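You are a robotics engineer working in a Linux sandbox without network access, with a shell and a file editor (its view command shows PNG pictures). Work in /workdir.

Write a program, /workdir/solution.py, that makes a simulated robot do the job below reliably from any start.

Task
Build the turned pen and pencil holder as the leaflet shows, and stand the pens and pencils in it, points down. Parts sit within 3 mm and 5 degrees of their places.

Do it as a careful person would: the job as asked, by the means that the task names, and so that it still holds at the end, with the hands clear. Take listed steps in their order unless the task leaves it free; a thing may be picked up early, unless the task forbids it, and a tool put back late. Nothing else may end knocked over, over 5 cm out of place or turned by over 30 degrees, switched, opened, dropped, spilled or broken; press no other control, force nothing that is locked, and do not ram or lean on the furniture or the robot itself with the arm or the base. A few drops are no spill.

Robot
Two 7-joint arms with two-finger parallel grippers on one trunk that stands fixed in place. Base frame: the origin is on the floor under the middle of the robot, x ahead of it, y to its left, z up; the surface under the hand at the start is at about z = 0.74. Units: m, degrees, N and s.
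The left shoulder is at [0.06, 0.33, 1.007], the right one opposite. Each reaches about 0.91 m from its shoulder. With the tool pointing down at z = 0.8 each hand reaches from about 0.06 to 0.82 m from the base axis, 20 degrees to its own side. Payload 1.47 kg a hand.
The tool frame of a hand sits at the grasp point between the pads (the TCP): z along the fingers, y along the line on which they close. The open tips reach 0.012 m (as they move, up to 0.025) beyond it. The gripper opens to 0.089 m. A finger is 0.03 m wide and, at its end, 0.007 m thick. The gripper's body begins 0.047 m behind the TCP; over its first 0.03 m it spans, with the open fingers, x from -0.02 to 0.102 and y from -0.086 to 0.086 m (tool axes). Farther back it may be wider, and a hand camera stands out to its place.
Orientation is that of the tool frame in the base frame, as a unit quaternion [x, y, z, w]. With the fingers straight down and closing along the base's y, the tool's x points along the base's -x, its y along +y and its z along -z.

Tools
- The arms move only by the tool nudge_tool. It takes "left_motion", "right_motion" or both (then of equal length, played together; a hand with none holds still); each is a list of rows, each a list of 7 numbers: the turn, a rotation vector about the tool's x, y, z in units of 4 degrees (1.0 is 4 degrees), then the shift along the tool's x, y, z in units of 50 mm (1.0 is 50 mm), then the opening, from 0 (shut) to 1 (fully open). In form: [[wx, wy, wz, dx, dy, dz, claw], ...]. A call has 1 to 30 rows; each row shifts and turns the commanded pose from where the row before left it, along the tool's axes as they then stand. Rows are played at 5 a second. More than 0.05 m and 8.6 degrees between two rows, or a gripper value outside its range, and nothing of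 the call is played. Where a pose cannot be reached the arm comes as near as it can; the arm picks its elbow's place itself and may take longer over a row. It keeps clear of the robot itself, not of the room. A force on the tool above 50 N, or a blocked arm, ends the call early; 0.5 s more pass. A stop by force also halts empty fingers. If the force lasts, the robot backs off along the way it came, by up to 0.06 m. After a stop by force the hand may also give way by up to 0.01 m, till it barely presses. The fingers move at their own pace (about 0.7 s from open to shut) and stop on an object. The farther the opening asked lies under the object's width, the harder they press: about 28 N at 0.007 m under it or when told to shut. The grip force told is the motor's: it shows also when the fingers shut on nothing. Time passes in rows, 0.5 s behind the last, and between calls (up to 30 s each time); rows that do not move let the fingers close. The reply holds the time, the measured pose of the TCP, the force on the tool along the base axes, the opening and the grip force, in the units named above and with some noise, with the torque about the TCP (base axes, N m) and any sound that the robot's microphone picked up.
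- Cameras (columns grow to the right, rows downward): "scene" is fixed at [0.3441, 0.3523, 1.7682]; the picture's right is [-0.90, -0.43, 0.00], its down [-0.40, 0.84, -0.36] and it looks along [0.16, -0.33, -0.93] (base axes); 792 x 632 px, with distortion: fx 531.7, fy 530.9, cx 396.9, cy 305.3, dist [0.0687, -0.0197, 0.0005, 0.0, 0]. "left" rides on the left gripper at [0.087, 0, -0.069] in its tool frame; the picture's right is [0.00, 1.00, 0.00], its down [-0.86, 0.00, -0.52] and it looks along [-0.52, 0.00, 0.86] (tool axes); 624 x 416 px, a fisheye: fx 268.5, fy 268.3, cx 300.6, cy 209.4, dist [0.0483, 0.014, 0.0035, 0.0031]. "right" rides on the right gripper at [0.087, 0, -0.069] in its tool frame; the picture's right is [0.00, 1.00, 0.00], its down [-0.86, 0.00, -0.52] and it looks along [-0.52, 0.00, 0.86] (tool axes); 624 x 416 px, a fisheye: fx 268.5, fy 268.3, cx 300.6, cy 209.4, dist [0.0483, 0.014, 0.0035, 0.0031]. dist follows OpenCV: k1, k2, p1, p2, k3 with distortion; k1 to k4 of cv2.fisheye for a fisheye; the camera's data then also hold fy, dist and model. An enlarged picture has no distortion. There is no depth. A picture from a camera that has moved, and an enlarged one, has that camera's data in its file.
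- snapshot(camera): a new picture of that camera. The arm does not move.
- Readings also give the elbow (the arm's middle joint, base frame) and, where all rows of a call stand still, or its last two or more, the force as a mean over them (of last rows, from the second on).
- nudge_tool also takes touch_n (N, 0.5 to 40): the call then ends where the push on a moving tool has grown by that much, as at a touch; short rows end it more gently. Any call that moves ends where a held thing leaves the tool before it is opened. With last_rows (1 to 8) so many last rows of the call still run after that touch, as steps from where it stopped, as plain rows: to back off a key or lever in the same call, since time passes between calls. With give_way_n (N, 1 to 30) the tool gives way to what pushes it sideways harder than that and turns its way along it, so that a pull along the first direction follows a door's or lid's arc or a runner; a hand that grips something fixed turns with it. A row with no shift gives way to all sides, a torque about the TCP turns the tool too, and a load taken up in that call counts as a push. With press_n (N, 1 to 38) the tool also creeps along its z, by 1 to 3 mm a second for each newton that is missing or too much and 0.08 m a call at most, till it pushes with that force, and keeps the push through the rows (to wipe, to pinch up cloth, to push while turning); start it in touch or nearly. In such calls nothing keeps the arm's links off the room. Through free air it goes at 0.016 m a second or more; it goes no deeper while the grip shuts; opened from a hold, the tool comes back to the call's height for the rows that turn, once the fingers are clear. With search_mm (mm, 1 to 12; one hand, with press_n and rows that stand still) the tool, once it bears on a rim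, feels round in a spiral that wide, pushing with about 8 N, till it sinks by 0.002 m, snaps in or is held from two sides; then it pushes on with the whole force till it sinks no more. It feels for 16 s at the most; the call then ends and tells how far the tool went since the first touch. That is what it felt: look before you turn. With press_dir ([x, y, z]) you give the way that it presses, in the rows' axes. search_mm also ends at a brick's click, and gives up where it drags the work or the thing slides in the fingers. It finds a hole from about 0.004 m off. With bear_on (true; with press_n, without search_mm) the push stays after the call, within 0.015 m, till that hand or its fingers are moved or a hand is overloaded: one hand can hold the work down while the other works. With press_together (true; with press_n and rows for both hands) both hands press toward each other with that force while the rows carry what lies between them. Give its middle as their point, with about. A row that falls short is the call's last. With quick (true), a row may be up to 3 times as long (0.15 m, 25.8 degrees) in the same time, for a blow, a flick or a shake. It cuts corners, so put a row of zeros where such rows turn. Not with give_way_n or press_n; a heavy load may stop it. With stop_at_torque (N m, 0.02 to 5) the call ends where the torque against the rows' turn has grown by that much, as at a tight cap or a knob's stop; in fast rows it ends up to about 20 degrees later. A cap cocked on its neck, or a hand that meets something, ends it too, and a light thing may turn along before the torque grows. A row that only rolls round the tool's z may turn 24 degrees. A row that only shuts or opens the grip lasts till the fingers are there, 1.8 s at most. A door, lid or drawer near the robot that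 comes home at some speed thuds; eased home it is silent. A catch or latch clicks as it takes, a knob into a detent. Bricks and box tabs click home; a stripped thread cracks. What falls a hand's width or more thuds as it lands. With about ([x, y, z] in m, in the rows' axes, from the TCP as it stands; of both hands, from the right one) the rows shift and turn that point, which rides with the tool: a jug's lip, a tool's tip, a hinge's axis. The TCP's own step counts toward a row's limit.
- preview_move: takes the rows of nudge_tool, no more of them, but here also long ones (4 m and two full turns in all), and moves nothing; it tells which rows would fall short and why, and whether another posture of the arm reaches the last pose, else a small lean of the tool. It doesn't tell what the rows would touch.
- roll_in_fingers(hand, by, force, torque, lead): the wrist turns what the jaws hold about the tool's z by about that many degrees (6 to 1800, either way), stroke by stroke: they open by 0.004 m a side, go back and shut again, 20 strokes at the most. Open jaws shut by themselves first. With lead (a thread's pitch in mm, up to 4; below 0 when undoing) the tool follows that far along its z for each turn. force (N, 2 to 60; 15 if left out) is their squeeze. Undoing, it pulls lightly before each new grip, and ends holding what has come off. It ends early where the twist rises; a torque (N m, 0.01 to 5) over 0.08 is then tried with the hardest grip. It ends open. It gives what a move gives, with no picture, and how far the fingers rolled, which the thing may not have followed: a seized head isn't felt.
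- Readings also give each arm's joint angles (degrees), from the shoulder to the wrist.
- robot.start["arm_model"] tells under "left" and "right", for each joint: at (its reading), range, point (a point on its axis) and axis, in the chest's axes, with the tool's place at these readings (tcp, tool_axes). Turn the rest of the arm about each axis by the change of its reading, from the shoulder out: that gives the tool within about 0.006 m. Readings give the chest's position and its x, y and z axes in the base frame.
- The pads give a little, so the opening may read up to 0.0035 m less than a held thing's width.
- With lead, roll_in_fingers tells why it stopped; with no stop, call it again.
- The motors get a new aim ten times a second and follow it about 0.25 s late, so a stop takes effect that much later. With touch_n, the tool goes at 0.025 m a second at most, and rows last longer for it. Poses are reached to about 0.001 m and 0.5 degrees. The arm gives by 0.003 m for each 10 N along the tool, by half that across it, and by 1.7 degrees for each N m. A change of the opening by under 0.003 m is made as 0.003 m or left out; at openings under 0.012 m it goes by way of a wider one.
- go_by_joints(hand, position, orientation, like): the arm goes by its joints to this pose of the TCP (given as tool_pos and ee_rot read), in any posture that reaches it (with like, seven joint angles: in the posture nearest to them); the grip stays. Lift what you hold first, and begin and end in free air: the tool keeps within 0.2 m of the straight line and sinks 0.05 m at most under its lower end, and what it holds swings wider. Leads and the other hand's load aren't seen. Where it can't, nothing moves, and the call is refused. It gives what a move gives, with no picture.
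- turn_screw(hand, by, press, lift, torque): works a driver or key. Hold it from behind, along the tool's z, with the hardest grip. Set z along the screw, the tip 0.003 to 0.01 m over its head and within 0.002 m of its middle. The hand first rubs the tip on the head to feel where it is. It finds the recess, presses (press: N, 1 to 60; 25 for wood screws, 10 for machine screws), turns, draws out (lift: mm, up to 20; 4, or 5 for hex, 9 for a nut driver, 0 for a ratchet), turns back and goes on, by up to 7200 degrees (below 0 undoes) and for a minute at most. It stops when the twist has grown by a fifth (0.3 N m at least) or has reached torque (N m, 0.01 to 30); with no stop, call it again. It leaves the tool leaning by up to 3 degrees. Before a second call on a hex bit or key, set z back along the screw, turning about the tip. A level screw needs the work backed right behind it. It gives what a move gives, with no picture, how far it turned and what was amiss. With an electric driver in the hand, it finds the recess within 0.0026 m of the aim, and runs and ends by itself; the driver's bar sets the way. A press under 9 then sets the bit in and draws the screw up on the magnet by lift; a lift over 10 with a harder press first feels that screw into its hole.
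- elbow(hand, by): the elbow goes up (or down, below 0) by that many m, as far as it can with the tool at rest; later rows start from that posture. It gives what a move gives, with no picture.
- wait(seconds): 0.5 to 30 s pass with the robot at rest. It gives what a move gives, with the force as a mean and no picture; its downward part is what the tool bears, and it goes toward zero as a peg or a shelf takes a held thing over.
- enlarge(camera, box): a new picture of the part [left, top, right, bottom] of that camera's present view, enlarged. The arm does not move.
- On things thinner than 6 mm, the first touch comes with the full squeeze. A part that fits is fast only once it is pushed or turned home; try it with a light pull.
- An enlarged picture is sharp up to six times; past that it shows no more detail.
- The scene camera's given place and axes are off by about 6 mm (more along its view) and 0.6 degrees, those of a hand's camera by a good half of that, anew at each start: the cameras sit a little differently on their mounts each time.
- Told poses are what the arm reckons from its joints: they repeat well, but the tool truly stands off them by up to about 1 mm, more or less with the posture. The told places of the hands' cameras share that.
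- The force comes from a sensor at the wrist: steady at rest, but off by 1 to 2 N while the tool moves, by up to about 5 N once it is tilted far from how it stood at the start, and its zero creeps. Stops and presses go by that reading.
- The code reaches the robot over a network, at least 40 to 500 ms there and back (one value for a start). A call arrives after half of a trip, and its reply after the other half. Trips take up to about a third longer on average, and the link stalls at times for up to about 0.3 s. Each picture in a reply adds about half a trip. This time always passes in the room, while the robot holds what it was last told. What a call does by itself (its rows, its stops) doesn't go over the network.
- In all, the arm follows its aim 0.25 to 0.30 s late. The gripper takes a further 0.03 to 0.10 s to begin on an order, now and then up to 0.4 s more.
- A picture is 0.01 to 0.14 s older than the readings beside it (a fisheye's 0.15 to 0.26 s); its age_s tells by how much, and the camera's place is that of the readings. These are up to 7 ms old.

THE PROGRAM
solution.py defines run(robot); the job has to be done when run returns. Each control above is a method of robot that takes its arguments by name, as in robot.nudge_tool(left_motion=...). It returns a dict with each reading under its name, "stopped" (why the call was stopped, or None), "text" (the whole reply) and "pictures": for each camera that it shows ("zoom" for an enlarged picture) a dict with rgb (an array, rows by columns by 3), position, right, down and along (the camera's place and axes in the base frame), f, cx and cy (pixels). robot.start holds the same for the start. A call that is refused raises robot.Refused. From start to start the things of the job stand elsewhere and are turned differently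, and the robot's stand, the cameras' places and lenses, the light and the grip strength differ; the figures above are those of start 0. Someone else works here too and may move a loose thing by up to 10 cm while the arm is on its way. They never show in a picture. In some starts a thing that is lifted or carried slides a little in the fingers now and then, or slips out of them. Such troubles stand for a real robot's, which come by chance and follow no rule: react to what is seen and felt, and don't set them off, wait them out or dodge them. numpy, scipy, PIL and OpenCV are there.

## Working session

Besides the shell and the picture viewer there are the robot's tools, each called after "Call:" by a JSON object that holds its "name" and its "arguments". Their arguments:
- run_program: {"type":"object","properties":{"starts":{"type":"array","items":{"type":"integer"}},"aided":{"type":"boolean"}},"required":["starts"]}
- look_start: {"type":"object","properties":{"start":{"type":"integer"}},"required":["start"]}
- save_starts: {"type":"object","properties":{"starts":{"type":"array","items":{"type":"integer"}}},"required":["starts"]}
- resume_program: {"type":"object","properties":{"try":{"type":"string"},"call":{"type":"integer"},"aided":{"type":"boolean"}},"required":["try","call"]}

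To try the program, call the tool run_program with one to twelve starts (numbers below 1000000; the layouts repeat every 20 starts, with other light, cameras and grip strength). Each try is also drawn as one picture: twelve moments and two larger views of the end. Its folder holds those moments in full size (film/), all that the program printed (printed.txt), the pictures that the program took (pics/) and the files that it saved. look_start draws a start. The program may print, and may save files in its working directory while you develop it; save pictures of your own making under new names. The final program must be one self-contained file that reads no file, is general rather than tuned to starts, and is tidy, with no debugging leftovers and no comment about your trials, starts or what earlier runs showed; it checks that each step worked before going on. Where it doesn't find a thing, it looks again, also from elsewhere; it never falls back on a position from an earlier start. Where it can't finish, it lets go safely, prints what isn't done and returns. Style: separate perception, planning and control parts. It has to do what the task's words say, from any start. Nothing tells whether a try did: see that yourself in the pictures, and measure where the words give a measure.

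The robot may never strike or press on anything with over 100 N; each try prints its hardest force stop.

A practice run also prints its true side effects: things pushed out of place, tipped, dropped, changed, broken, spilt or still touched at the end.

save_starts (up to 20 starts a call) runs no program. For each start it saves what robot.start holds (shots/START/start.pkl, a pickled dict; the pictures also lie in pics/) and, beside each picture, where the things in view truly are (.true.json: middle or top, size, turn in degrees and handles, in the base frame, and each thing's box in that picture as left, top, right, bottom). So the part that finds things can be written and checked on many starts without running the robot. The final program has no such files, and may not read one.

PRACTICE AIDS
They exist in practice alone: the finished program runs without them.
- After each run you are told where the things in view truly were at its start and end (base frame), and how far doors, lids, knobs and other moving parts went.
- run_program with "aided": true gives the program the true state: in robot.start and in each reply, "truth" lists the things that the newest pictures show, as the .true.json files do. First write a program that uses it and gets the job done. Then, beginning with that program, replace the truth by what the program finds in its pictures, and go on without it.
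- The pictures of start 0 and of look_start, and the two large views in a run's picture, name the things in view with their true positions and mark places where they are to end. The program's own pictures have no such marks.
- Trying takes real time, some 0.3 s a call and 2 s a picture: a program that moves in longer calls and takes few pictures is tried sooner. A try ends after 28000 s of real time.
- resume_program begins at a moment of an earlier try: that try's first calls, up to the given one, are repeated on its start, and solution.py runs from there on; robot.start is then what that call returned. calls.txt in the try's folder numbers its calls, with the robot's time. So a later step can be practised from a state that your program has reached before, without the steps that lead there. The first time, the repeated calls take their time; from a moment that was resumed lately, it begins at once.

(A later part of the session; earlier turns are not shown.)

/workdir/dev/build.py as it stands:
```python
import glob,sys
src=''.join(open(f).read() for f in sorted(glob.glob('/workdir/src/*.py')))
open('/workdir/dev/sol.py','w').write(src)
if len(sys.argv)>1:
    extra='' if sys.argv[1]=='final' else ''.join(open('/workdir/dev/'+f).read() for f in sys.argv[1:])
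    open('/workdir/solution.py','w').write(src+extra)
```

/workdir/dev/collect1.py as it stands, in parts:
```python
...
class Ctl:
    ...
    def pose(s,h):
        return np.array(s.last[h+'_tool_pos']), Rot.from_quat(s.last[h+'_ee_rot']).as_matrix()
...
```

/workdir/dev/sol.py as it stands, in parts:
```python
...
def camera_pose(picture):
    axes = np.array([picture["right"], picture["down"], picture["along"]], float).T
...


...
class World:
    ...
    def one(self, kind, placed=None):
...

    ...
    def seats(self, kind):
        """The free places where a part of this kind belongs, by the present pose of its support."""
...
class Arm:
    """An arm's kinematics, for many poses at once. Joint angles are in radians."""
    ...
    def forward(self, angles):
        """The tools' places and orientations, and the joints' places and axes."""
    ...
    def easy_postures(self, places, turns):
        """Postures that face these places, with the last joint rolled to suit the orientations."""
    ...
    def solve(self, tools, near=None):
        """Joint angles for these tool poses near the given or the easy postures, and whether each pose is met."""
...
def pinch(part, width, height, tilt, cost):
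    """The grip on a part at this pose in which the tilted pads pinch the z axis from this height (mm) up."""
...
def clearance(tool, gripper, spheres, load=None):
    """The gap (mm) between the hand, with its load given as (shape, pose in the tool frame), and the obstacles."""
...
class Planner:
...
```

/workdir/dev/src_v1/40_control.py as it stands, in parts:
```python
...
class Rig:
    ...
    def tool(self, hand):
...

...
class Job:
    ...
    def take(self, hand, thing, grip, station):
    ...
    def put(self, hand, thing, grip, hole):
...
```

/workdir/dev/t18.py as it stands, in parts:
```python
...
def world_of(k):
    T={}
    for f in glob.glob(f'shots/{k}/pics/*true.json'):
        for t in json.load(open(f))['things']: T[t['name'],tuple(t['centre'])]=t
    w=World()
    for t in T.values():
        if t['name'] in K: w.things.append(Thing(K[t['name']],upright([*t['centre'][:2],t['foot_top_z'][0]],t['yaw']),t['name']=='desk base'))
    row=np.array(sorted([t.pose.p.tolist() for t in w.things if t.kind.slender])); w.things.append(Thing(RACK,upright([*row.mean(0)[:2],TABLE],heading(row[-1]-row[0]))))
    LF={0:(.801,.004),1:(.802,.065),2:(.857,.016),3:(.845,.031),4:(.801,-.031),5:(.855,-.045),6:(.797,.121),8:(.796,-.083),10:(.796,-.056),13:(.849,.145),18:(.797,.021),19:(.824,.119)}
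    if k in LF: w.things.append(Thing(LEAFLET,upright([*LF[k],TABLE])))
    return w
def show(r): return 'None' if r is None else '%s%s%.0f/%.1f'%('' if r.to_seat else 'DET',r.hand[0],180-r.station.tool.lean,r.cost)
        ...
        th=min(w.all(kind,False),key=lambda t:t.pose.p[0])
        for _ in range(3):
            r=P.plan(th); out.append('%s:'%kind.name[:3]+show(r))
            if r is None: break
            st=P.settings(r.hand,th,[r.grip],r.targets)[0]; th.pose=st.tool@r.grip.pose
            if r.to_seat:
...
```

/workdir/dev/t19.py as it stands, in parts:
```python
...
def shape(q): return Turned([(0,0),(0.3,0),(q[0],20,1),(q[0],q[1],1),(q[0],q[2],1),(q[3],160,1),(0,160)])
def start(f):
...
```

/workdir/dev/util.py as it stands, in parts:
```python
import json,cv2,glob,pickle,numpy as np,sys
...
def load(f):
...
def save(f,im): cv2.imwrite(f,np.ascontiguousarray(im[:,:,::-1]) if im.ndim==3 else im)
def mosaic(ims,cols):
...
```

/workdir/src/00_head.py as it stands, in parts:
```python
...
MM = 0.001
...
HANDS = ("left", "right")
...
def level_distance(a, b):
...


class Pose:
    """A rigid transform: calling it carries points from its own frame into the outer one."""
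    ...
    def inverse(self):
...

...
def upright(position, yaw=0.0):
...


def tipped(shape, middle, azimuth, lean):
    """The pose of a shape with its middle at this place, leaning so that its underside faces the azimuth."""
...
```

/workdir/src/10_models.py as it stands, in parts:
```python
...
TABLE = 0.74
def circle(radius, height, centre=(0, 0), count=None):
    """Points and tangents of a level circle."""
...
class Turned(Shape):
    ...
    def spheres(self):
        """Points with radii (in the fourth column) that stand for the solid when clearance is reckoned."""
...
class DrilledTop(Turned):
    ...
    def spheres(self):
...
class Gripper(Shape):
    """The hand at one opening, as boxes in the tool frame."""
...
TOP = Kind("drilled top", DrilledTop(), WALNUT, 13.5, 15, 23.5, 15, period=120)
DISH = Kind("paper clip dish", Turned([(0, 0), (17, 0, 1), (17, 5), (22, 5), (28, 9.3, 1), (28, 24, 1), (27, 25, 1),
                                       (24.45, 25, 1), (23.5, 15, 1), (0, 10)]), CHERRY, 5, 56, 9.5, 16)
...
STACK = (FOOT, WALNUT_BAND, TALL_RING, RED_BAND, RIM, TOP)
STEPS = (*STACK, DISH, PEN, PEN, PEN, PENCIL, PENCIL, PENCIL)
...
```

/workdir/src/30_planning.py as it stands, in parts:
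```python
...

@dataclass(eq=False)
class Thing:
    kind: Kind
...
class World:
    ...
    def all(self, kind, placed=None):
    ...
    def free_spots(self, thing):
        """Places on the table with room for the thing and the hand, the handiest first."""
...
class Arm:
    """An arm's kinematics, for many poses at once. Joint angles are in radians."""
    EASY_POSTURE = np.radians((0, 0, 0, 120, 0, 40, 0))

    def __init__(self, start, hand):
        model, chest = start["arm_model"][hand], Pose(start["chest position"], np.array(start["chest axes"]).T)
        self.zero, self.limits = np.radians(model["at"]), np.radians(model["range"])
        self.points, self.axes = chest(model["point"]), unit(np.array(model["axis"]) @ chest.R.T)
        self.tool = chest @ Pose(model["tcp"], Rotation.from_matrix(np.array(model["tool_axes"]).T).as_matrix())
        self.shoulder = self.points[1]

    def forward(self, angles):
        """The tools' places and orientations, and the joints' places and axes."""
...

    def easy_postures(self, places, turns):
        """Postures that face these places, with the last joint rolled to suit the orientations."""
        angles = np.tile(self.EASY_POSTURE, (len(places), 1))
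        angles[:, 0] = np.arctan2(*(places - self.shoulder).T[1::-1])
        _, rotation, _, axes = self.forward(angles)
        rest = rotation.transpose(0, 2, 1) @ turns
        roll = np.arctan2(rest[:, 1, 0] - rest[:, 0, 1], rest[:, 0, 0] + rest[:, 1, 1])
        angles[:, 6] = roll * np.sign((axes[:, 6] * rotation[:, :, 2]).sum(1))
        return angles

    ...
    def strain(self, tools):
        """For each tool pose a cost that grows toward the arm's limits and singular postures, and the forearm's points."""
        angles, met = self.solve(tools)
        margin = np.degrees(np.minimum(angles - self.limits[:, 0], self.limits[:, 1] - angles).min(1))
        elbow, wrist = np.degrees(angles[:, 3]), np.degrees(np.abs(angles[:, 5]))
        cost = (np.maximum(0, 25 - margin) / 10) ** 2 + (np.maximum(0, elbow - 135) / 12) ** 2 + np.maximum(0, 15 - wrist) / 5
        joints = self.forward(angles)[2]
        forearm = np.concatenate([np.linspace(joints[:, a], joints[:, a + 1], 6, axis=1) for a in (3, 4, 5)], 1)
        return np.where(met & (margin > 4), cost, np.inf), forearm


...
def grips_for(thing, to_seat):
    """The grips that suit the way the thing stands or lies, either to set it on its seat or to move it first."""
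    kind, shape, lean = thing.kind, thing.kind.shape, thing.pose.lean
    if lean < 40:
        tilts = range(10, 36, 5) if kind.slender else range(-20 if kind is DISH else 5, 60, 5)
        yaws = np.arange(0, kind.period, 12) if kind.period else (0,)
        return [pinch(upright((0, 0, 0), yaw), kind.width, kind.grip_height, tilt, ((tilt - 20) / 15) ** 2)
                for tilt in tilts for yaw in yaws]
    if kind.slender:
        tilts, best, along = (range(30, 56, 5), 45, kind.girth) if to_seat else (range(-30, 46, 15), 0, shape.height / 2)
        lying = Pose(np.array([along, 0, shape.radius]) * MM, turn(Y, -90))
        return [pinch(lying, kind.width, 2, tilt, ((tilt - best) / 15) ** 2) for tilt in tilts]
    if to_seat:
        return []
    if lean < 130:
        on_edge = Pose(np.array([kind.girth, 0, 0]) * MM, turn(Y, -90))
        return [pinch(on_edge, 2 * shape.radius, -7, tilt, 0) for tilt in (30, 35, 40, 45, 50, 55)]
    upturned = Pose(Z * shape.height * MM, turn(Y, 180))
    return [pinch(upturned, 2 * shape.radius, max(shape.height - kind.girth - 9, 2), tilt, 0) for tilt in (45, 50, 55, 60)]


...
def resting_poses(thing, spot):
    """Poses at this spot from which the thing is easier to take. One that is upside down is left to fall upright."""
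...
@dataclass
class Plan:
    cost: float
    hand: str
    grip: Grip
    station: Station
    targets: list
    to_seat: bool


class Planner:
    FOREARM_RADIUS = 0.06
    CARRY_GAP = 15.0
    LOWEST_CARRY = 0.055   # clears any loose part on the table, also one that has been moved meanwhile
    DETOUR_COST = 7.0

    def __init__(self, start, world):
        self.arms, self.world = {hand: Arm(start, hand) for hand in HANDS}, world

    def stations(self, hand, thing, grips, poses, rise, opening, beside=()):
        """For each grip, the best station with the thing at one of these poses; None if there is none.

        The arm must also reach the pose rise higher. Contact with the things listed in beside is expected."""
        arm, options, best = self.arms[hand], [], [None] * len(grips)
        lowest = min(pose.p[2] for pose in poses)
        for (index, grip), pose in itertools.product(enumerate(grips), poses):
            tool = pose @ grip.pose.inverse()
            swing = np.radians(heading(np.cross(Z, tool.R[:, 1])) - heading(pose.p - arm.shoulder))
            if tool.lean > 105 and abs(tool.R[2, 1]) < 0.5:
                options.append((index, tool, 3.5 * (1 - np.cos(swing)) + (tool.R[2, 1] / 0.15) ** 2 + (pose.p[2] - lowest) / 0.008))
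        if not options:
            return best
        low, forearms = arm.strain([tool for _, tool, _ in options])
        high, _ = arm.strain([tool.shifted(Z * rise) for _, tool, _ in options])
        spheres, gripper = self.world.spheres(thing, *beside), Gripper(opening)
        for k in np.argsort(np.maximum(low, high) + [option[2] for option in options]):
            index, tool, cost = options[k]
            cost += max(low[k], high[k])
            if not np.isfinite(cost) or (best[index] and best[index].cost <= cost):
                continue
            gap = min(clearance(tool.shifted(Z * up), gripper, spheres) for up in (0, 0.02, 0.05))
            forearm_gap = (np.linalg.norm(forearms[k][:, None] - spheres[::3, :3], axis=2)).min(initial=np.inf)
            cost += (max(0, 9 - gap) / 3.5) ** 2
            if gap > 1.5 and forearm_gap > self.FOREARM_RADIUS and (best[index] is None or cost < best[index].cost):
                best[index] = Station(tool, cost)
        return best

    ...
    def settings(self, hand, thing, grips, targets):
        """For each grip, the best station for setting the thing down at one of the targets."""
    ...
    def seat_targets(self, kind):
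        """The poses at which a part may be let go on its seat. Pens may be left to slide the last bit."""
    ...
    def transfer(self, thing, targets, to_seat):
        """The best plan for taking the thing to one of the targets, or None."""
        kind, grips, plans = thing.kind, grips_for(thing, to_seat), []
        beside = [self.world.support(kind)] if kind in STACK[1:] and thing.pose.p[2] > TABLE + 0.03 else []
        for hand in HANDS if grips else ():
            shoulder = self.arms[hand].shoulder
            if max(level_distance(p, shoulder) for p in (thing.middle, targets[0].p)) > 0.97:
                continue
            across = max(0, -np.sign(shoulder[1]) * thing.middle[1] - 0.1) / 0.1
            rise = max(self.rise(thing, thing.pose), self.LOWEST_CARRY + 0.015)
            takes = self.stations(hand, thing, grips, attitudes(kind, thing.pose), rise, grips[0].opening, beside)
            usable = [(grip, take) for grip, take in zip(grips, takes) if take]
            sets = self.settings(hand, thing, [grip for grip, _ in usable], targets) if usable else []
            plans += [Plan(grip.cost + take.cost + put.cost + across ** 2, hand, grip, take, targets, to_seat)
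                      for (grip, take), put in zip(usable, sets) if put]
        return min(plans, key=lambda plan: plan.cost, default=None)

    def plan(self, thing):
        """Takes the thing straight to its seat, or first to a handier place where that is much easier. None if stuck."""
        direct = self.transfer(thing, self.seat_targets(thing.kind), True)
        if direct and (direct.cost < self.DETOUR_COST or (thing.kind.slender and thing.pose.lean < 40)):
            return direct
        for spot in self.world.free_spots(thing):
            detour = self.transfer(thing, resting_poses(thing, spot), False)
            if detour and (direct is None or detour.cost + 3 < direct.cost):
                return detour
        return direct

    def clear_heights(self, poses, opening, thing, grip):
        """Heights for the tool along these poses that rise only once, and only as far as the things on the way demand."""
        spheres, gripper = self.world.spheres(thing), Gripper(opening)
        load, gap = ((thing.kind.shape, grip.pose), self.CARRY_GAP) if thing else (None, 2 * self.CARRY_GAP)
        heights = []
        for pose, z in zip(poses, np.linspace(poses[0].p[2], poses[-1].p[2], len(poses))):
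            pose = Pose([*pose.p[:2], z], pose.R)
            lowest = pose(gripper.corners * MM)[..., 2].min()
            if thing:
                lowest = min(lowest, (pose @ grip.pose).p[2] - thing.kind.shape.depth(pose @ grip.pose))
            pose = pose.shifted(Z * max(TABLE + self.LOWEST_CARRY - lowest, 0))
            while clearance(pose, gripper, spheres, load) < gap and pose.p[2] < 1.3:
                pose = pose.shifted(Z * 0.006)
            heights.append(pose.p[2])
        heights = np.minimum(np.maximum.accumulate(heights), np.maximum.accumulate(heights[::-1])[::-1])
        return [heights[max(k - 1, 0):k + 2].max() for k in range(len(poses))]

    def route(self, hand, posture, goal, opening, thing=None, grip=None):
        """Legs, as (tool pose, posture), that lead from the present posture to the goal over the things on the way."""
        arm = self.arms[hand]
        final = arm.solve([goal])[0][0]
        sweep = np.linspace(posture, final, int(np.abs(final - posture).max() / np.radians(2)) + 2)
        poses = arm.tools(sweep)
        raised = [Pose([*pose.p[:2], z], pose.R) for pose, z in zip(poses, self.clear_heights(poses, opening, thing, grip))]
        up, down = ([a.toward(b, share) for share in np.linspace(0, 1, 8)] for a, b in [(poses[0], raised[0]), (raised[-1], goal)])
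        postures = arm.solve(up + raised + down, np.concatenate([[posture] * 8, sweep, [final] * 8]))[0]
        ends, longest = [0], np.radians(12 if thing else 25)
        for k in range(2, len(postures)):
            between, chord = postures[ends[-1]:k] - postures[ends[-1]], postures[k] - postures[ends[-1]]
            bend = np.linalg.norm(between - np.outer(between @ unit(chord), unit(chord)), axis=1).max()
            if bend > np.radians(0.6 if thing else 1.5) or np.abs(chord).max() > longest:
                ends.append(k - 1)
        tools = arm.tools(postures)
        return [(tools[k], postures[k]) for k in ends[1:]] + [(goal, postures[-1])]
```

```bash
cd /workdir && cat > dev/t22.py <<'E'
from t18 import *
k=14
s=pickle.load(open(f'shots/{k}/start.pkl','rb')); w=world_of(k); P=Planner(s,w)
for kind in STACK:
    th=w.one(kind); th.pose,th.placed=w.seats(kind)[0],True
th=w.one(DISH); arm=P.arms['right']; sp=w.spheres(th); sp=sp[sp[:,2]>.785]
rng=np.random.default_rng(0); N=20000
par=np.c_[rng.uniform(28,62,N),rng.uniform(-30,60,N),rng.uniform(-25,25,N)*(rng.random(N)<.5),rng.uniform(0,7,N),rng.random(N)<0]
tools=[]
for tilt,az,roll,back,_ in par:
    g=pinch(Pose(),56,9.5,tilt,0); t=upright(th.pose.p,az)@Pose(-X*back*MM)@g.pose.inverse(); tools.append(t)
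seeds=arm.easy_postures(np.array([t.p for t in tools]),np.array([t.R for t in tools]))
seeds[:,1]=1.2; seeds[:,3]=0.9; seeds[:,2]=rng.uniform(-3,3,N); seeds[:,4]=rng.uniform(-3,3,N); seeds[:,5]=rng.uniform(-1,1,N); seeds[:,6]=rng.uniform(-3,3,N)
q,met=arm.solve(tools,seeds); print(met.mean())
_,_,J,A=arm.forward(q); res=[]
for i in np.where(met)[0]:
    back=np.sign((J[i,3]-J[i,4])@A[i,4])*A[i,4]
    pts=np.concatenate([np.linspace(J[i,4],J[i,4]+0.33*back,12),np.linspace(J[i,4],tools[i](-Z*.247),4),np.linspace(J[i,1],J[i,3],8)])
    d=(np.linalg.norm(pts[:,None]-sp[:,:3],axis=2)-sp[:,3]).min()/MM
    if d>48: res.append((min(d-45,clearance(tools[i],Gripper(66),sp)),d,i))
for m,d,i in sorted(res)[::-1][:25]: print('%.0f %.0f'%(m,d),par[i,[0,1,3]].round(),np.degrees(q[i]).round(),tools[i].inverse()(J[i,4]).round(3),A[i,5].round(2))
E
python3 dev/t22.py
```

```text
0.22865
14 76 [45. 42.  7.] [  2.  98.  86.  20. -67.  40. -31.] [-0.066 -0.04  -0.247] [-0.3   0.88  0.37]
14 63 [45. 41.  6.] [   6.  112.  157.   30. -138.   55.  -29.] [-0.066 -0.037 -0.247] [-0.31  0.88  0.35]
13 72 [46. 42.  3.] [  3.  96.  69.  21. -48.  35. -34.] [-0.063 -0.043 -0.247] [-0.27  0.87  0.41]
13 70 [44. 40.  6.] [  4. 100. 100.  18. -84.  42. -27.] [-0.068 -0.035 -0.247] [-0.32  0.89  0.32]
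13 71 [46. 40.  6.] [   2.  113.  145.   33. -129.   52.  -25.] [-0.069 -0.033 -0.247] [-0.35  0.88  0.31]
12 66 [47. 40.  1.] [  0.  90.  51.  32. -30.  25. -32.] [-0.064 -0.041 -0.247] [-0.27  0.88  0.4 ]
12 62 [47. 40.  4.] [   6.  115.  159.   34. -140.   54.  -28.] [-0.067 -0.036 -0.247] [-0.32  0.88  0.35]
12 59 [46. 40.  1.] [  5.  91.  41.  24. -17.  29. -37.] [-0.061 -0.045 -0.247] [-0.2   0.88  0.43]
12 59 [46. 39.  6.] [  9. 100. 100.   9. -79.  40. -33.] [-0.064 -0.041 -0.247] [-0.24  0.89  0.39]
12 68 [47. 42.  3.] [  1.  89.  46.  32. -22.  26. -38.] [-0.06  -0.046 -0.247] [-0.22  0.87  0.45]
11 62 [47. 40.  6.] [  0.  85.  39.  39. -14.  21. -37.] [-0.06  -0.046 -0.247] [-0.2   0.87  0.45]
11 60 [44. 39.  6.] [  8.  94.  48.  16. -28.  35. -33.] [-0.064 -0.041 -0.247] [-0.23  0.9   0.37]
11 62 [48. 41.  3.] [  1.  86.  39.  36. -11.  22. -41.] [-0.057 -0.05  -0.247] [-0.17  0.86  0.49]
11 69 [49. 39.  3.] [   2.  115.  146.   36. -131.   50.  -25.] [-0.069 -0.032 -0.247] [-0.36  0.88  0.32]
11 77 [47. 44.  6.] [  2. 102. 103.  20. -83.  42. -34.] [-0.063 -0.042 -0.247] [-0.3   0.87  0.4 ]
11 77 [46. 39.  5.] [  -3.  107.  115.   32. -106.   43.  -19.] [-0.072 -0.025 -0.247] [-0.42  0.88  0.24]
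10 77 [48. 40.  5.] [  -3.  111.  125.   35. -114.   45.  -21.] [-0.071 -0.028 -0.247] [-0.41  0.87  0.27]
10 69 [49. 43.  1.] [   5.  107.  139.   20. -115.   46.  -36.] [-0.062 -0.045 -0.247] [-0.28  0.86  0.44]
10 76 [48. 43.  4.] [  2. 105. 118.  22. -98.  43. -32.] [-0.065 -0.04  -0.247] [-0.32  0.86  0.39]
10 60 [46. 39.  3.] [  2.  87.  39.  34. -17.  24. -34.] [-0.063 -0.042 -0.247] [-0.22  0.89  0.4 ]
10 82 [47. 42.  7.] [ -3. 105. 108.  30. -95.  42. -25.] [-0.069 -0.032 -0.247] [-0.39  0.87  0.31]
10 75 [47. 39.  5.] [ -5.  95.  72.  34. -63.  30. -20.] [-0.072 -0.026 -0.247] [-0.41  0.88  0.25]
10 74 [48. 39.  1.] [ -3. 100.  86.  29. -75.  33. -22.] [-0.07  -0.029 -0.247] [-0.39  0.88  0.28]
10 72 [48. 42.  3.] [ -1.  92.  55.  32. -32.  27. -36.] [-0.061 -0.045 -0.247] [-0.25  0.86  0.44]
10 59 [44. 38.  2.] [  5.  92.  46.  22. -27.  32. -31.] [-0.066 -0.039 -0.247] [-0.25  0.9   0.36]
```

```bash
cd /workdir && cat > dev/t23.py <<'E'
from t18 import *
ims=[]
for k in (3,11):
    s=pickle.load(open(f'shots/{k}/start.pkl','rb')); pic=s['pictures']['scene']; cam=camera_pose(pic); im=np.array(pic['rgb']).copy()
    Km=np.array([[pic['f'],0,pic['cx']],[0,pic['fy'],pic['cy']],[0,0,1]])
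    for hand in HANDS:
        arm=Arm(s,hand); q=np.radians([s[hand+'_joint angles']]); pl,R,J,A=arm.forward(q); J,A=J[0],A[0]; t=Pose(pl[0],R[0])
        back=np.sign((J[3]-J[4])@A[4])*A[4]
        pts=np.concatenate([np.linspace(J[4],J[4]+0.34*back,6),np.linspace(J[4],t(-Z*.247),2),[t(-Z*.17)],[J[3]]])
        loc=cam.inverse()(pts); uv=cv2.projectPoints(loc,np.zeros(3),np.zeros(3),Km,np.array(pic['dist'],float))[0][:,0]
        for u,l in zip(uv,loc): cv2.circle(im,tuple(u.round().astype(int)),int(pic['f']*.045/l[2]),(255,0,0),1)
        e=cam.inverse()([J[4],J[4]+0.08*A[5]]); uv=cv2.projectPoints(e,np.zeros(3),np.zeros(3),Km,np.array(pic['dist'],float))[0][:,0].round().astype(int)
        cv2.line(im,tuple(uv[0]),tuple(uv[1]),(0,0,255),2)
    ims.append(im[:,200:])
save('dev/a.png',mosaic(ims,2))
E
python3 dev/t23.py
```

```text
(no output)
```

View /workdir/dev/a.png

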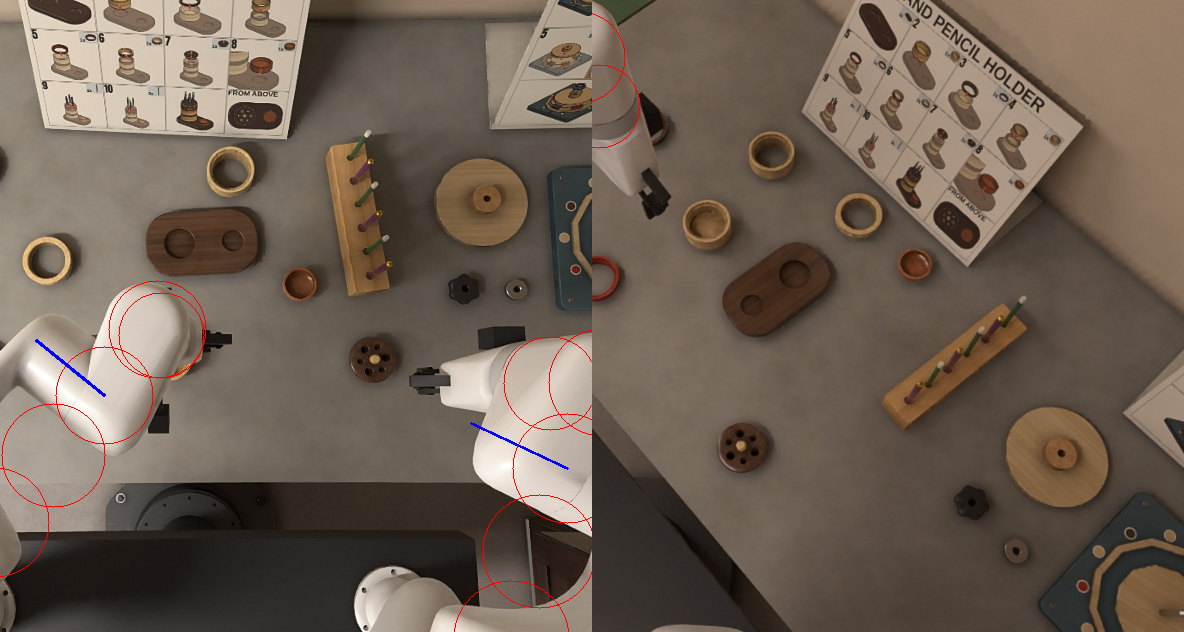

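```bash
cd /workdir && python3 - <<'E'
s=open('dev/t22.py').read()
s=s.replace("pts=np.concatenate([np.linspace(J[i,4],J[i,4]+0.33*back,12),","pts=np.concatenate([np.linspace(J[i,4]+.17*back,J[i,4]+0.33*back,6),np.linspace(J[i,4],J[i,4]+.075*A[i,5],4),np.linspace(J[i,4]+.075*A[i,5],J[i,4]+.075*A[i,5]+.05*back,3),np.linspace(J[i,4]+.075*A[i,5]+.05*back,J[i,4]+.17*back,6),")
s=s.replace("d>48","d>35").replace("N=20000","N=40000").replace("[:25]","[:16]")
open('dev/t22.py','w').write(s)
s=open('dev/t23.py').read()
s=s.replace("pts=np.concatenate([np.linspace(J[4],J[4]+0.34*back,6),","pts=np.concatenate([np.linspace(J[4]+.17*back,J[4]+0.34*back,3),[J[4]+.075*A[5],J[4]+.075*A[5]+.05*back,J[4]+.04*A[5]+.11*back],").replace("(3,11)","(0,3,5,7)").replace("ims.append(im[:,200:])","ims.append(cv2.resize(im,None,fx=.75,fy=.75))")
open('dev/t23.py','w').write(s)
E
python3 dev/t22.py; python3 dev/t23.py
```

```text
0.228925
6 52 [61. 53.  2.] [ 19.  99. -82.  22. 148.  55. -84.] [-0.009 -0.076 -0.247] [0.2  0.46 0.87]
6 70 [60. 54.  4.] [ -1.  98.  70.  23. -15.  34. -72.] [-0.023 -0.073 -0.247] [0.03 0.56 0.83]
6 72 [58. 53.  4.] [  4.  92.  35.  22.  25.  34. -79.] [-0.015 -0.075 -0.247] [0.15 0.53 0.83]
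6 79 [60. 55.  5.] [  2.  94.  45.  23.  17.  34. -81.] [-0.013 -0.076 -0.247] [0.15 0.49 0.86]
6 77 [61. 53.  3.] [  4.  91.  29.  25.  39.  33. -86.] [-0.005 -0.076 -0.247] [0.24 0.43 0.87]
6 77 [58. 53.  6.] [  8.  88.  11.  25.  55.  37. -86.] [-0.006 -0.076 -0.247] [0.26 0.47 0.85]
6 74 [61. 53.  0.] [  4.  93.  34.  22.  33.  33. -85.] [-0.007 -0.076 -0.247] [0.21 0.44 0.87]
6 75 [61. 54.  2.] [  1.  95.  53.  23.   8.  33. -79.] [-0.015 -0.076 -0.247] [0.12 0.49 0.86]
6 72 [60. 53.  2.] [ -0.  92.  47.  29.  14.  29. -80.] [-0.014 -0.075 -0.247] [0.15 0.5  0.85]
6 82 [60. 54.  6.] [  9.  92.   6.  20.  62.  40. -88.] [-0.003 -0.076 -0.247] [0.26 0.42 0.87]
6 71 [60. 53.  7.] [ -4.  93.  56.  34.   1.  28. -75.] [-0.02  -0.073 -0.247] [0.08 0.54 0.84]
6 60 [61. 53.  2.] [ -2. 105. 101.  24. -54.  35. -63.] [-0.035 -0.068 -0.247] [-0.1   0.62  0.78]
5 66 [57. 53.  4.] [  1.  94.  50.  24.   4.  32. -72.] [-0.023 -0.072 -0.247] [0.07 0.6  0.8 ]
5 66 [61. 54.  4.] [ -1. 104. 100.  21. -50.  37. -66.] [-0.031 -0.07  -0.247] [-0.07  0.6   0.8 ]
5 81 [61. 55.  5.] [  0.  95.  52.  23.  10.  34. -81.] [-0.012 -0.075 -0.247] [0.14 0.48 0.87]
5 66 [57. 53.  7.] [ -2.  91.  49.  32.   4.  28. -72.] [-0.023 -0.072 -0.247] [0.07 0.6  0.8 ]
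```

View /workdir/dev/a.png

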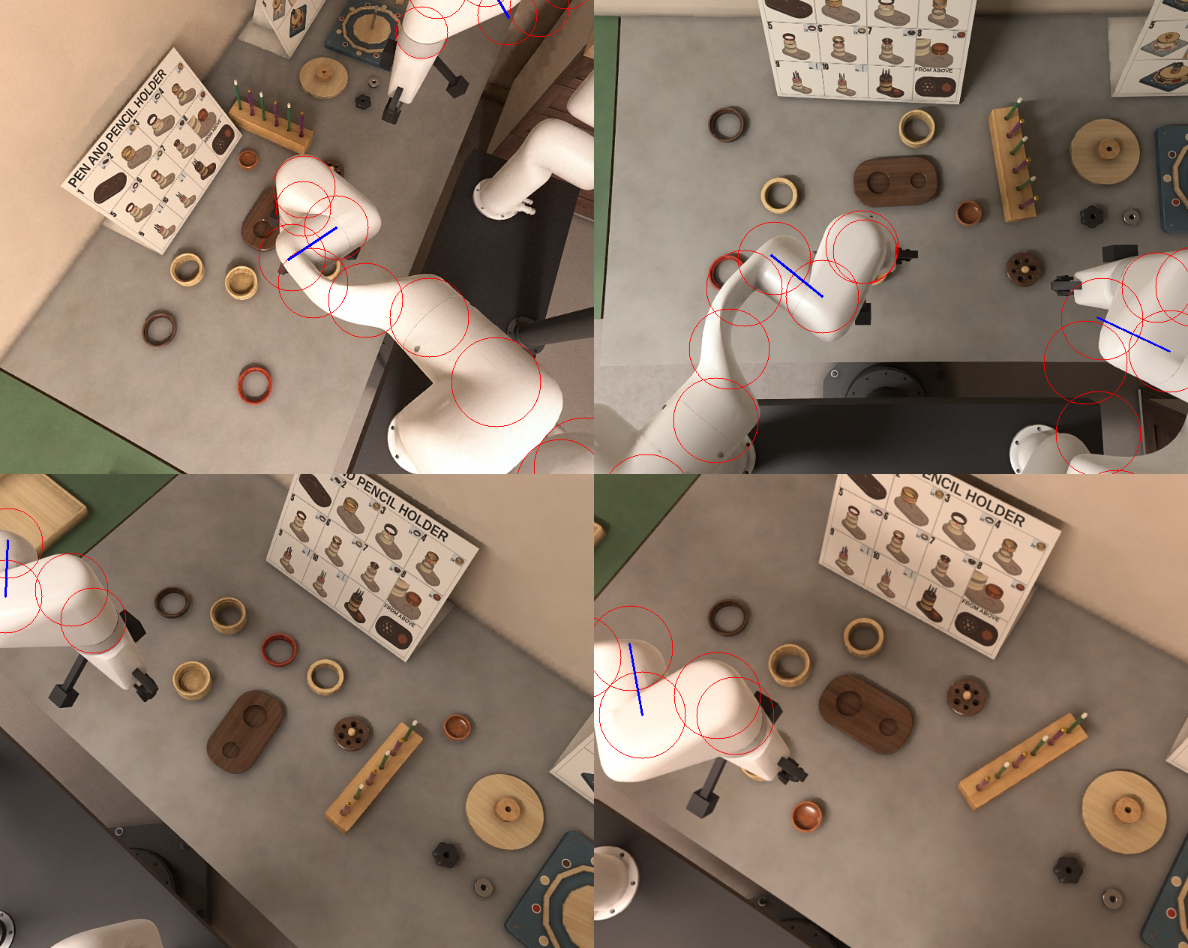

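```bash
cd /workdir && python3 - <<'E'
p='src/30_planning.py'; s=open(p).read()
def rep(a,b):
    global s
    assert s.count(a)==1,(s.count(a),a); s=s.replace(a,b)
rep('''    EASY_POSTURE = np.radians((0, 0, 0, 120, 0, 40, 0))
''','''    EASY_POSTURE = np.radians((0, 0, 0, 120, 0, 40, 0))
    LINK_RADIUS = 0.045
''')
rep('''    def easy_postures(self''','''    def links(self, angles):
        """Points along the wrist and the forearm, which bends out to one side of the wrist."""
        place, rotation, joints, axes = self.forward(angles)
        wrist, aside = joints[:, 4], 0.075 * axes[:, 5]
        back = axes[:, 4] * np.sign(((joints[:, 3] - wrist) * axes[:, 4]).sum(1, keepdims=True))
        corners = [place - 0.25 * rotation[:, :, 2], wrist, wrist + aside, wrist + aside + 0.05 * back, wrist + 0.17 * back,
                   wrist + 0.33 * back]
        return np.concatenate([np.linspace(a, b, 4, endpoint=False, axis=1) for a, b in zip(corners, corners[1:])], 1)

    def easy_postures(self''')
rep('''singular postures, and the forearm's points."""''','''singular postures, and the links' points."""''')
rep('''        cost = (np.maximum(0, 25 - margin) / 10) ** 2 + (np.maximum(0, elbow - 135) / 12) ** 2 + np.maximum(0, 15 - wrist) / 5
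        joints = self.forward(angles)[2]
        forearm = np.concatenate([np.linspace(joints[:, a], joints[:, a + 1], 6, axis=1) for a in (3, 4, 5)], 1)
        return np.where(met & (margin > 4), cost, np.inf), forearm
''','''        cost = (np.maximum(0, 25 - margin) / 10) ** 2 + (np.maximum(0, np.abs(elbow - 88) - 47) / 12) ** 2 + np.maximum(0, 15 - wrist) / 5
        return np.where(met & (margin > 4), cost, np.inf), self.links(angles)
''')
rep('''@dataclass
class Station:''','''def link_clearance(links, spheres):
    """The gap (mm) between the arm's links and the obstacles, or whatever else may lie on the table."""
    tall = spheres[spheres[:, 2] > links[:, 2].min() - 0.09]
    gaps = np.linalg.norm(links[:, None] - tall[:, :3], axis=2) - tall[:, 3]
    return (gaps.min(initial=links[:, 2].min() - TABLE - 0.045) - Arm.LINK_RADIUS) / MM


@dataclass
class Station:''')
rep("    FOREARM_RADIUS = 0.06\n","")
rep("low, forearms = arm","low, links = arm")
rep('''            forearm_gap = (np.linalg.norm(forearms[k][:, None] - spheres[::3, :3], axis=2)).min(initial=np.inf)
            cost += (max(0, 9 - gap) / 3.5) ** 2
            if gap > 1.5 and forearm_gap > self.FOREARM_RADIUS and (best''','''            link_gap = link_clearance(links[k], spheres)
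            cost += (max(0, 9 - gap) / 3.5) ** 2 + (max(0, 30 - link_gap) / 12) ** 2
            if gap > 1.5 and link_gap > 10 and (best''')
rep('''    def clear_heights(self, poses, opening, thing, grip):''','''    def clear_heights(self, poses, links, opening, thing, grip):''')
rep('''        for pose, z in zip(poses, np.linspace(poses[0].p[2], poses[-1].p[2], len(poses))):
            pose = Pose([*pose.p[:2], z], pose.R)
''','''        for pose, points, z in zip(poses, links, np.linspace(poses[0].p[2], poses[-1].p[2], len(poses))):
            points, pose = points - pose.p, Pose([*pose.p[:2], z], pose.R)
''')
rep('''            while clearance(pose, gripper, spheres, load) < gap and pose.p[2] < 1.3:''','''            while (clearance(pose, gripper, spheres, load) < gap or link_clearance(points + pose.p, spheres) < 25) and pose.p[2] < 1.3:''')
rep('''        raised = [Pose([*pose.p[:2], z], pose.R) for pose, z in zip(poses, self.clear_heights(poses, opening, thing, grip))]
''','''        heights = self.clear_heights(poses, arm.links(sweep), opening, thing, grip)
        raised = [Pose([*pose.p[:2], z], pose.R) for pose, z in zip(poses, heights)]
''')
rep('''    if lean < 40:
        tilts = range(10''','''    if lean < 40 and (to_seat or not kind.slender):
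        tilts = range(10''')
rep('''        tilts, best, along = (range(30, 56, 5), 45, kind.girth) if to_seat else (range(-30, 46, 15), 0, shape.height / 2)
''','''        by_the_end = to_seat or lean < 40
        tilts, best, along = (range(30, 56, 5), 45, kind.girth) if by_the_end else (range(-30, 46, 15), 0, shape.height / 2)
''')
rep('''class Plan:
    cost: float
''','''class Plan:
    cost: float
    thing: Thing
''')
rep("Plan(grip.cost + take.cost + put.cost + across ** 2, hand","Plan(grip.cost + take.cost + put.cost + across ** 2, thing, hand")
a=s.index("    def plan(self, thing):"); b=s.index("    def clear_heights")
s=s[:a]+'''    def detour(self, thing):
        """A plan for moving the thing to a handy place on the table, or None."""
        plans = (self.transfer(thing, resting_poses(thing, spot), False) for spot in self.world.free_spots(thing))
        return next(filter(None, plans), None)

    def plan(self, thing):
        """Takes the thing straight to its seat, or first to a handier place where that is much easier. None if stuck."""
        direct = self.transfer(thing, self.seat_targets(thing.kind), True)
        if direct and (direct.cost < self.DETOUR_COST or (thing.kind.slender and thing.pose.lean < 40)):
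            return direct
        detour = self.detour(thing)
        return detour if detour and (direct is None or detour.cost + 3 < direct.cost) else direct

    def make_way(self, thing):
        """A plan for laying aside one of the standing pens that keep the arm from the thing; None if that doesn't help."""
        def helps(removed):
            everything = self.world.things
            self.world.things = [t for t in everything if t not in removed]
            plan, self.world.things = self.plan(thing), everything
            return plan is not None

        pens = [t for t in self.world.things if t.kind.slender and not t.placed and t.pose.lean < 40 and t is not thing]
        pens.sort(key=lambda pen: level_distance(pen.middle, thing.middle))
        count = next((count for count in range(1, len(pens) + 1) if helps(pens[:count])), 0)
        return next(filter(None, map(self.detour, pens[:count])), None)

'''+s[b:]
open(p,'w').write(s)
p='dev/t18.py'; s=open(p).read()
rep("for _ in range(3):\n            r=P.plan(th); out.append('%s:'%kind.name[:3]+show(r))","for _ in range(8):\n            r=P.plan(th) or P.make_way(th); out.append('%s:'%(r.thing if r else th).kind.name[:4]+show(r))")
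rep("st=P.settings(r.hand,th,[r.grip],r.targets)[0]; th.pose=st.tool@r.grip.pose","st=P.settings(r.hand,r.thing,[r.grip],r.targets)[0]; r.thing.pose=st.tool@r.grip.pose")
rep("13:(.849,.145),","13:(.849,.145),14:(.85,.22),")
open(p,'w').write(s)
E
python3 dev/build.py; (python3 dev/t18.py 14 0 1 2 3 4 5 6 7 > dev/o1.txt 2>&1 & python3 dev/t18.py 8 9 10 11 12 13 15 16 17 18 19 > dev/o2.txt 2>&1; wait); cat dev/o1.txt dev/o2.txt | sed 's/penc/pc/g; s/pen:/p:/g'
```

```text
14 cup :l15/0.1 waln:l20/0.0 tall:r20/0.6 red :r20/5.5 groo:l20/0.0 dril:l20/0.1 pc:DETr40/6.9 p:DETr45/4.3 pc:DETl45/5.7 p:DETr45/2.8 pape:r50/6.3 p:r45/6.0+2 p:l55/5.6+2 p:r30/0.7+2 pc:l45/6.4+11 pc:DETl0/0.5 pc:DETl0/0.1 pc:DETl0/0.1 pc:DETl0/0.1 pc:DETl0/0.1 pc:DETl0/0.1 pc:DETl0/0.1 pc:DETl0/0.1 pc:DETl0/0.1 pc:DETl0/0.1 pc:DETl0/0.1 pc:DETl0/0.1 pc:DETl0/0.1 pc:DETl0/0.1 pc:DETl0/0.1 pc:DETl0/0.1 118s
0 cup :l15/0.1 waln:l20/0.0 tall:l20/0.0 red :l5/3.2 groo:r10/0.5 dril:r20/1.2 pape:r20/0.3 p:r20/0.0+2 p:r20/0.0+2 p:r15/0.3+2 pc:r20/1.1+11 pc:r20/1.2+11 pc:r20/1.2+11 21s
1 cup :l10/0.8 waln:l20/0.0 tall:l15/0.1 red :l5/1.4 groo:r20/0.0 dril:l20/0.6 pape:r15/0.7 p:r20/0.0+2 p:r20/0.1+2 p:r20/0.3+2 pc:r20/1.1+11 pc:r20/1.2+11 pc:r20/1.3+11 26s
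2 cup :l20/0.0 waln:l20/0.0 tall:l15/0.1 red :r20/0.7 groo:l20/0.0 dril:r20/0.0 pape:r15/0.7 p:r20/0.0+2 p:r20/0.1+2 p:r20/0.2+2 pc:r20/1.2+11 pc:r20/1.3+11 pc:r20/1.3+11 24s
3 cup :r15/0.1 waln:l20/0.0 tall:r20/0.0 red :l5/2.8 groo:l15/0.1 dril:r5/2.9 pape:r15/1.0 p:r20/0.0+2 p:r20/0.1+2 p:r15/0.2+2 pc:r20/1.1+11 pc:r20/1.1+11 pc:r20/1.2+11 21s
4 cup :r15/0.4 waln:l20/0.1 tall:r20/0.1 red :l15/0.4 groo:l20/0.1 dril:l15/0.6 pape:r5/4.6 p:r20/0.0+2 p:r20/0.1+2 p:r20/0.2+2 pc:r20/1.2+11 pc:r20/1.3+11 pc:r20/1.3+11 23s
5 cup :r15/0.1 waln:l15/0.1 tall:l20/0.0 red :r20/0.0 groo:r20/0.0 dril:r20/0.2 pape:r15/1.6 p:r10/0.8+2 p:r20/0.2+2 p:r20/0.5+2 pc:r15/1.6+11 pc:r25/1.3+11 pc:r20/1.5+11 21s
6 cup :l10/0.5 waln:l20/0.0 tall:r20/0.2 red :l10/0.4 groo:l20/0.0 dril:l20/0.9 pape:l5/6.8 p:r15/0.6+2 p:r25/0.3+2 p:r25/0.8+2 pc:l20/1.8+11 pc:r25/1.4+11 pc:r25/1.8+11 26s
7 cup :r20/1.4 waln:l15/0.3 tall:l15/0.4 red :l5/2.4 groo:l20/0.0 dril:l20/0.0 pape:r20/1.0 p:r20/0.2+2 p:r20/0.1+2 p:r20/0.3+2 pc:r20/1.1+11 pc:r20/1.2+11 pc:r20/1.2+11 25s
8 cup :l15/0.1 waln:l15/0.1 tall:r15/0.1 red :r15/0.5 groo:r15/0.2 dril:r5/2.2 pape:r20/0.8 p:r20/0.1+2 p:r20/0.1+2 p:r20/0.3+2 pc:r20/1.1+11 pc:r20/1.2+11 pc:r20/1.2+11 15s
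9 cup :l15/0.1 waln:l15/0.1 tall:l20/0.0 red :l20/0.0 groo:l10/0.9 dril:r20/0.1 pape:l15/1.5 p:r20/0.0+2 p:r20/0.0+2 p:r20/0.2+2 pc:r20/1.1+11 pc:r20/1.2+11 pc:r20/1.2+11 23s
10 cup :l10/0.5 waln:l20/0.0 tall:l20/0.0 red :l10/0.5 groo:r20/0.0 dril:r20/0.4 pape:r15/3.0 p:r15/0.3+2 p:r20/0.0+2 p:r20/0.2+2 pc:r20/1.1+11 pc:r20/1.1+11 pc:r20/1.2+11 22s
11 cup :l10/0.5 waln:l15/0.4 tall:l20/0.0 red :r20/4.3 groo:l20/0.0 dril:l15/0.4 pape:r20/0.3 p:r20/0.0+2 p:r20/0.0+2 p:r20/0.3+2 pc:r20/1.1+11 pc:r20/1.2+11 pc:r20/1.2+11 22s
12 cup :r15/1.6 waln:l15/0.1 tall:r20/0.3 red :l5/1.5 groo:l15/0.1 dril:r20/0.2 pape:l5/4.1 p:r15/0.2+2 p:r25/0.3+2 p:r20/0.6+2 pc:r20/1.5+11 pc:r20/1.6+11 pc:r20/1.7+11 26s
13 cup :l15/0.3 waln:l15/0.1 tall:l20/0.0 red :l15/0.1 groo:l20/0.0 dril:r20/0.4 pape:r20/1.4 p:r15/0.1+2 p:r20/0.0+2 p:l20/0.1+2 pc:l20/1.2+11 pc:r20/1.2+11 pc:r20/1.3+11 26s
15 cup :r20/0.3 waln:l15/0.1 tall:l20/0.0 red :r20/3.0 groo:l15/0.3 dril:r20/0.3 pape:r20/0.6 p:r15/0.2+2 p:r15/0.2+2 p:r20/0.2+2 pc:r20/1.1+11 pc:r20/1.1+11 pc:r20/1.3+11 23s
16 cup :l10/0.8 waln:l15/0.1 tall:l20/0.0 red :l5/3.2 groo:l20/0.0 dril:l25/0.5 pape:r30/5.0 p:r10/1.0+2 p:r20/0.5+2 p:r15/0.7+2 pc:l20/1.8+11 pc:r25/1.5+11 pc:r20/1.7+11 26s
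17 cup :r10/0.8 waln:l10/0.5 tall:l20/0.0 red :l5/3.5 groo:l20/0.0 dril:l25/0.4 pape:l15/2.8 p:r15/0.2+2 p:r15/0.5+2 p:r15/0.5+2 pc:r20/1.3+11 pc:r20/1.4+11 pc:r15/1.6+11 26s
18 cup :r15/0.4 waln:l15/0.1 tall:l15/0.1 red :l5/1.7 groo:l20/0.0 dril:r20/0.3 pape:r20/5.1 p:r15/0.3+2 p:r20/0.0+2 p:r20/0.2+2 pc:r20/1.1+11 pc:r20/1.2+11 pc:r20/1.3+11 27s
19 cup :r20/0.0 waln:l10/0.7 tall:l5/3.2 red :l10/0.6 groo:l15/0.5 dril:r20/0.2 pape:r10/6.0 p:l15/0.2+2 p:r20/0.1+2 p:r15/0.2+2 pc:r20/1.2+11 pc:l20/1.3+11 pc:r20/1.4+11 23s
```

```bash
cd /workdir && python3 - <<'E'
p='src/30_planning.py'; s=open(p).read()
def rep(a,b):
    global s
    assert s.count(a)==1,(s.count(a),a); s=s.replace(a,b)
a=s.index("    def plan(self, thing):"); b=s.index("    def make_way")
s=s[:a]+'''    def direct(self, thing):
        return self.transfer(thing, self.seat_targets(thing.kind), True)

    def plan(self, thing):
        """Takes the thing straight to its seat, or first to a handier place where that is much easier. None if stuck."""
        direct = self.direct(thing)
        if direct and (direct.cost < self.DETOUR_COST or (thing.kind.slender and thing.pose.lean < 40)):
            return direct
        detour = self.detour(thing)
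        if not (direct and detour):
            return direct or detour
        pose, thing.pose = thing.pose, detour.targets[len(detour.targets) // 2]
        onward, thing.pose = self.direct(thing), pose
        return detour if onward and detour.cost + onward.cost + 3 < direct.cost else direct

'''+s[b:]
open(p,'w').write(s)
E
cat > dev/t24.py <<'E'
from t18 import *
rng=np.random.default_rng(int(sys.argv[1]))
for k in map(int,sys.argv[2:]):
    s=pickle.load(open(f'shots/{k}/start.pkl','rb')); out=[]
    for trial in range(6):
        w=world_of(k); P=Planner(s,w)
        for kind in STEPS[:7]:
            th=w.one(kind); th.pose,th.placed=w.seats(kind)[0],True
        n=[2,5,5,5,4,0][trial]
        for kind in STEPS[7:7+n]:
            th=min(w.all(kind,False),key=lambda t:t.pose.p[0]); S=w.seats(kind); th.pose,th.placed=S[rng.integers(len(S))],True
        kind=STEPS[7+n]; th=min(w.all(kind,False),key=lambda t:t.pose.p[0]); o=th.pose.p.copy()
        for _ in range(200):
            mid=o+(w.one(TOP).pose.p-o)*rng.random()+rng.normal(size=3)*.06; mid[2]=TABLE+kind.shape.radius*MM
            th.pose=tipped(kind.shape,mid,rng.uniform(0,360),90); pts=th.pose(kind.shape.spheres()[:,:3]*MM)
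            if np.linalg.norm(pts[:,None,:2]-w.spheres(th)[:,:2],axis=2).min()>.008: break
        o=''
        for _ in range(3):
            r=P.plan(th); o+=show(r)
            if r is None: break
            st=P.settings(r.hand,th,[r.grip],r.targets)[0]; th.pose=st.tool@r.grip.pose
            if r.to_seat: o+='(%.1f)+%.0f'%(r.station.cost,(th.pose.p[2]-w.seats(kind)[0].p[2])/MM); break
            o+='>'
        out.append(o)
    print(k,*out,flush=True)
E
python3 dev/build.py; (python3 dev/t24.py 0 0 1 2 3 4 5 6 7 > dev/o1.txt 2>&1 & python3 dev/t24.py 1 8 9 12 14 16 17 18 19 > dev/o2.txt 2>&1; wait); cat dev/o1.txt dev/o2.txt
```

```text
0 l31/8.9(4.4)+2 r30/9.6(1.6)+20 l50/8.5(0.8)+29 l50/6.2(1.1)+11 l35/6.6(1.2)+11 DETr20/16.1>l50/5.0(2.0)+2
1 l50/3.2(0.6)+2 DETl15/3.0>l45/6.2(1.3)+11 l40/5.9(0.8)+11 l50/8.0(1.0)+29 l45/5.8(0.9)+11 DETr0/5.9>DETr0/0.7>DETr0/0.7>
2 r31/8.2(3.6)+2 l55/7.2(0.7)+20 l36/12.3(4.9)+2 r48/14.6(9.8)+11 l40/4.5(0.3)+2 DETr15/8.3>r45/4.8(0.3)+2
3 r36/16.8(12.3)+2 DETr18/8.4>l40/7.3(2.0)+11 DETr10/9.3>l45/11.2(2.3)+29 None r45/7.7(0.8)+20 l45/3.8(0.0)+2
4 DETr18/9.7>r50/4.6(1.8)+2 r55/7.8(1.4)+20 DETr18/10.6>r40/5.6(1.6)+2 None DETr18/11.2>r40/5.6(1.6)+2 DETr0/5.4>r50/4.2(1.8)+2
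5 r45/6.1(4.0)+2 DETr0/5.4>r45/3.9(0.2)+11 r35/8.0(1.2)+11 r45/6.8(1.1)+29 r30/9.0(1.6)+2 DETr0/3.7>r50/2.3(0.1)+2
6 DETr15/10.7>l40/5.9(2.8)+2 DETr20/14.4>l45/7.6(1.8)+20 DETr0/7.4>l45/6.1(1.8)+11 l40/13.7(8.9)+11 l35/5.8(1.0)+11 l36/9.0(5.9)+2
7 l36/9.3(6.1)+2 l50/5.3(0.2)+20 DETr18/10.5>l41/9.5(4.8)+11 r30/11.5(2.7)+20 l45/6.6(1.3)+20 l45/3.3(1.1)+2
8 DETr10/12.8>r50/3.7(1.2)+2 DETr15/5.1>r45/7.4(0.3)+29 r50/9.2(2.6)+29 r35/8.7(1.5)+20 r40/6.9(2.5)+11 r30/7.4(3.7)+2
9 DETl31/11.4>l45/3.8(0.8)+2 r45/8.0(0.8)+29 None DETr0/1.8>DETr15/1.0>DETr15/1.0> l45/4.6(0.8)+11 r31/13.7(9.8)+2
12 l55/4.5(2.3)+2 DETl0/2.2>r55/7.7(1.4)+20 r41/7.7(3.2)+11 None DETr15/1.7>l45/4.6(1.3)+11 DETl0/0.2>r45/4.5(1.6)+2
14 DETr15/8.4>l40/5.6(2.0)+2 None DETr15/7.3>l40/6.3(2.0)+11 r30/9.5(0.8)+2 r45/7.7(0.2)+11 l50/5.7(0.0)+2
16 DETr0/0.4>l45/4.1(2.3)+2 r41/10.7(4.9)+11 l50/5.3(1.2)+11 l50/4.2(0.0)+11 DETr0/1.6>l45/5.4(2.4)+2 DETr0/0.2>l45/4.1(2.3)+2
17 DETr0/0.2>r50/1.0(0.1)+2 DETl0/3.2>r45/4.1(2.0)+2 DETr0/8.3>r50/5.5(0.2)+29 DETr10/12.5>r50/5.5(0.2)+29 r45/6.5(4.0)+11 DETr0/0.6>r50/0.4(0.1)+2
18 r56/7.3(6.2)+2 DETr0/5.9>DETr0/0.0>DETr0/0.0> r30/10.5(5.9)+11 DETr0/5.4>DETr0/0.0>DETr0/0.0> r30/5.4(1.8)+2 r50/3.3(2.4)+2
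19 r40/6.1(2.0)+2 DETl25/16.4>r40/6.3(1.2)+2 r36/15.0(7.8)+11 DETl0/0.2>r50/10.3(2.1)+29 DETr0/5.7>l50/4.3(1.9)+11 DETr0/4.6>l50/2.3(2.0)+2
```

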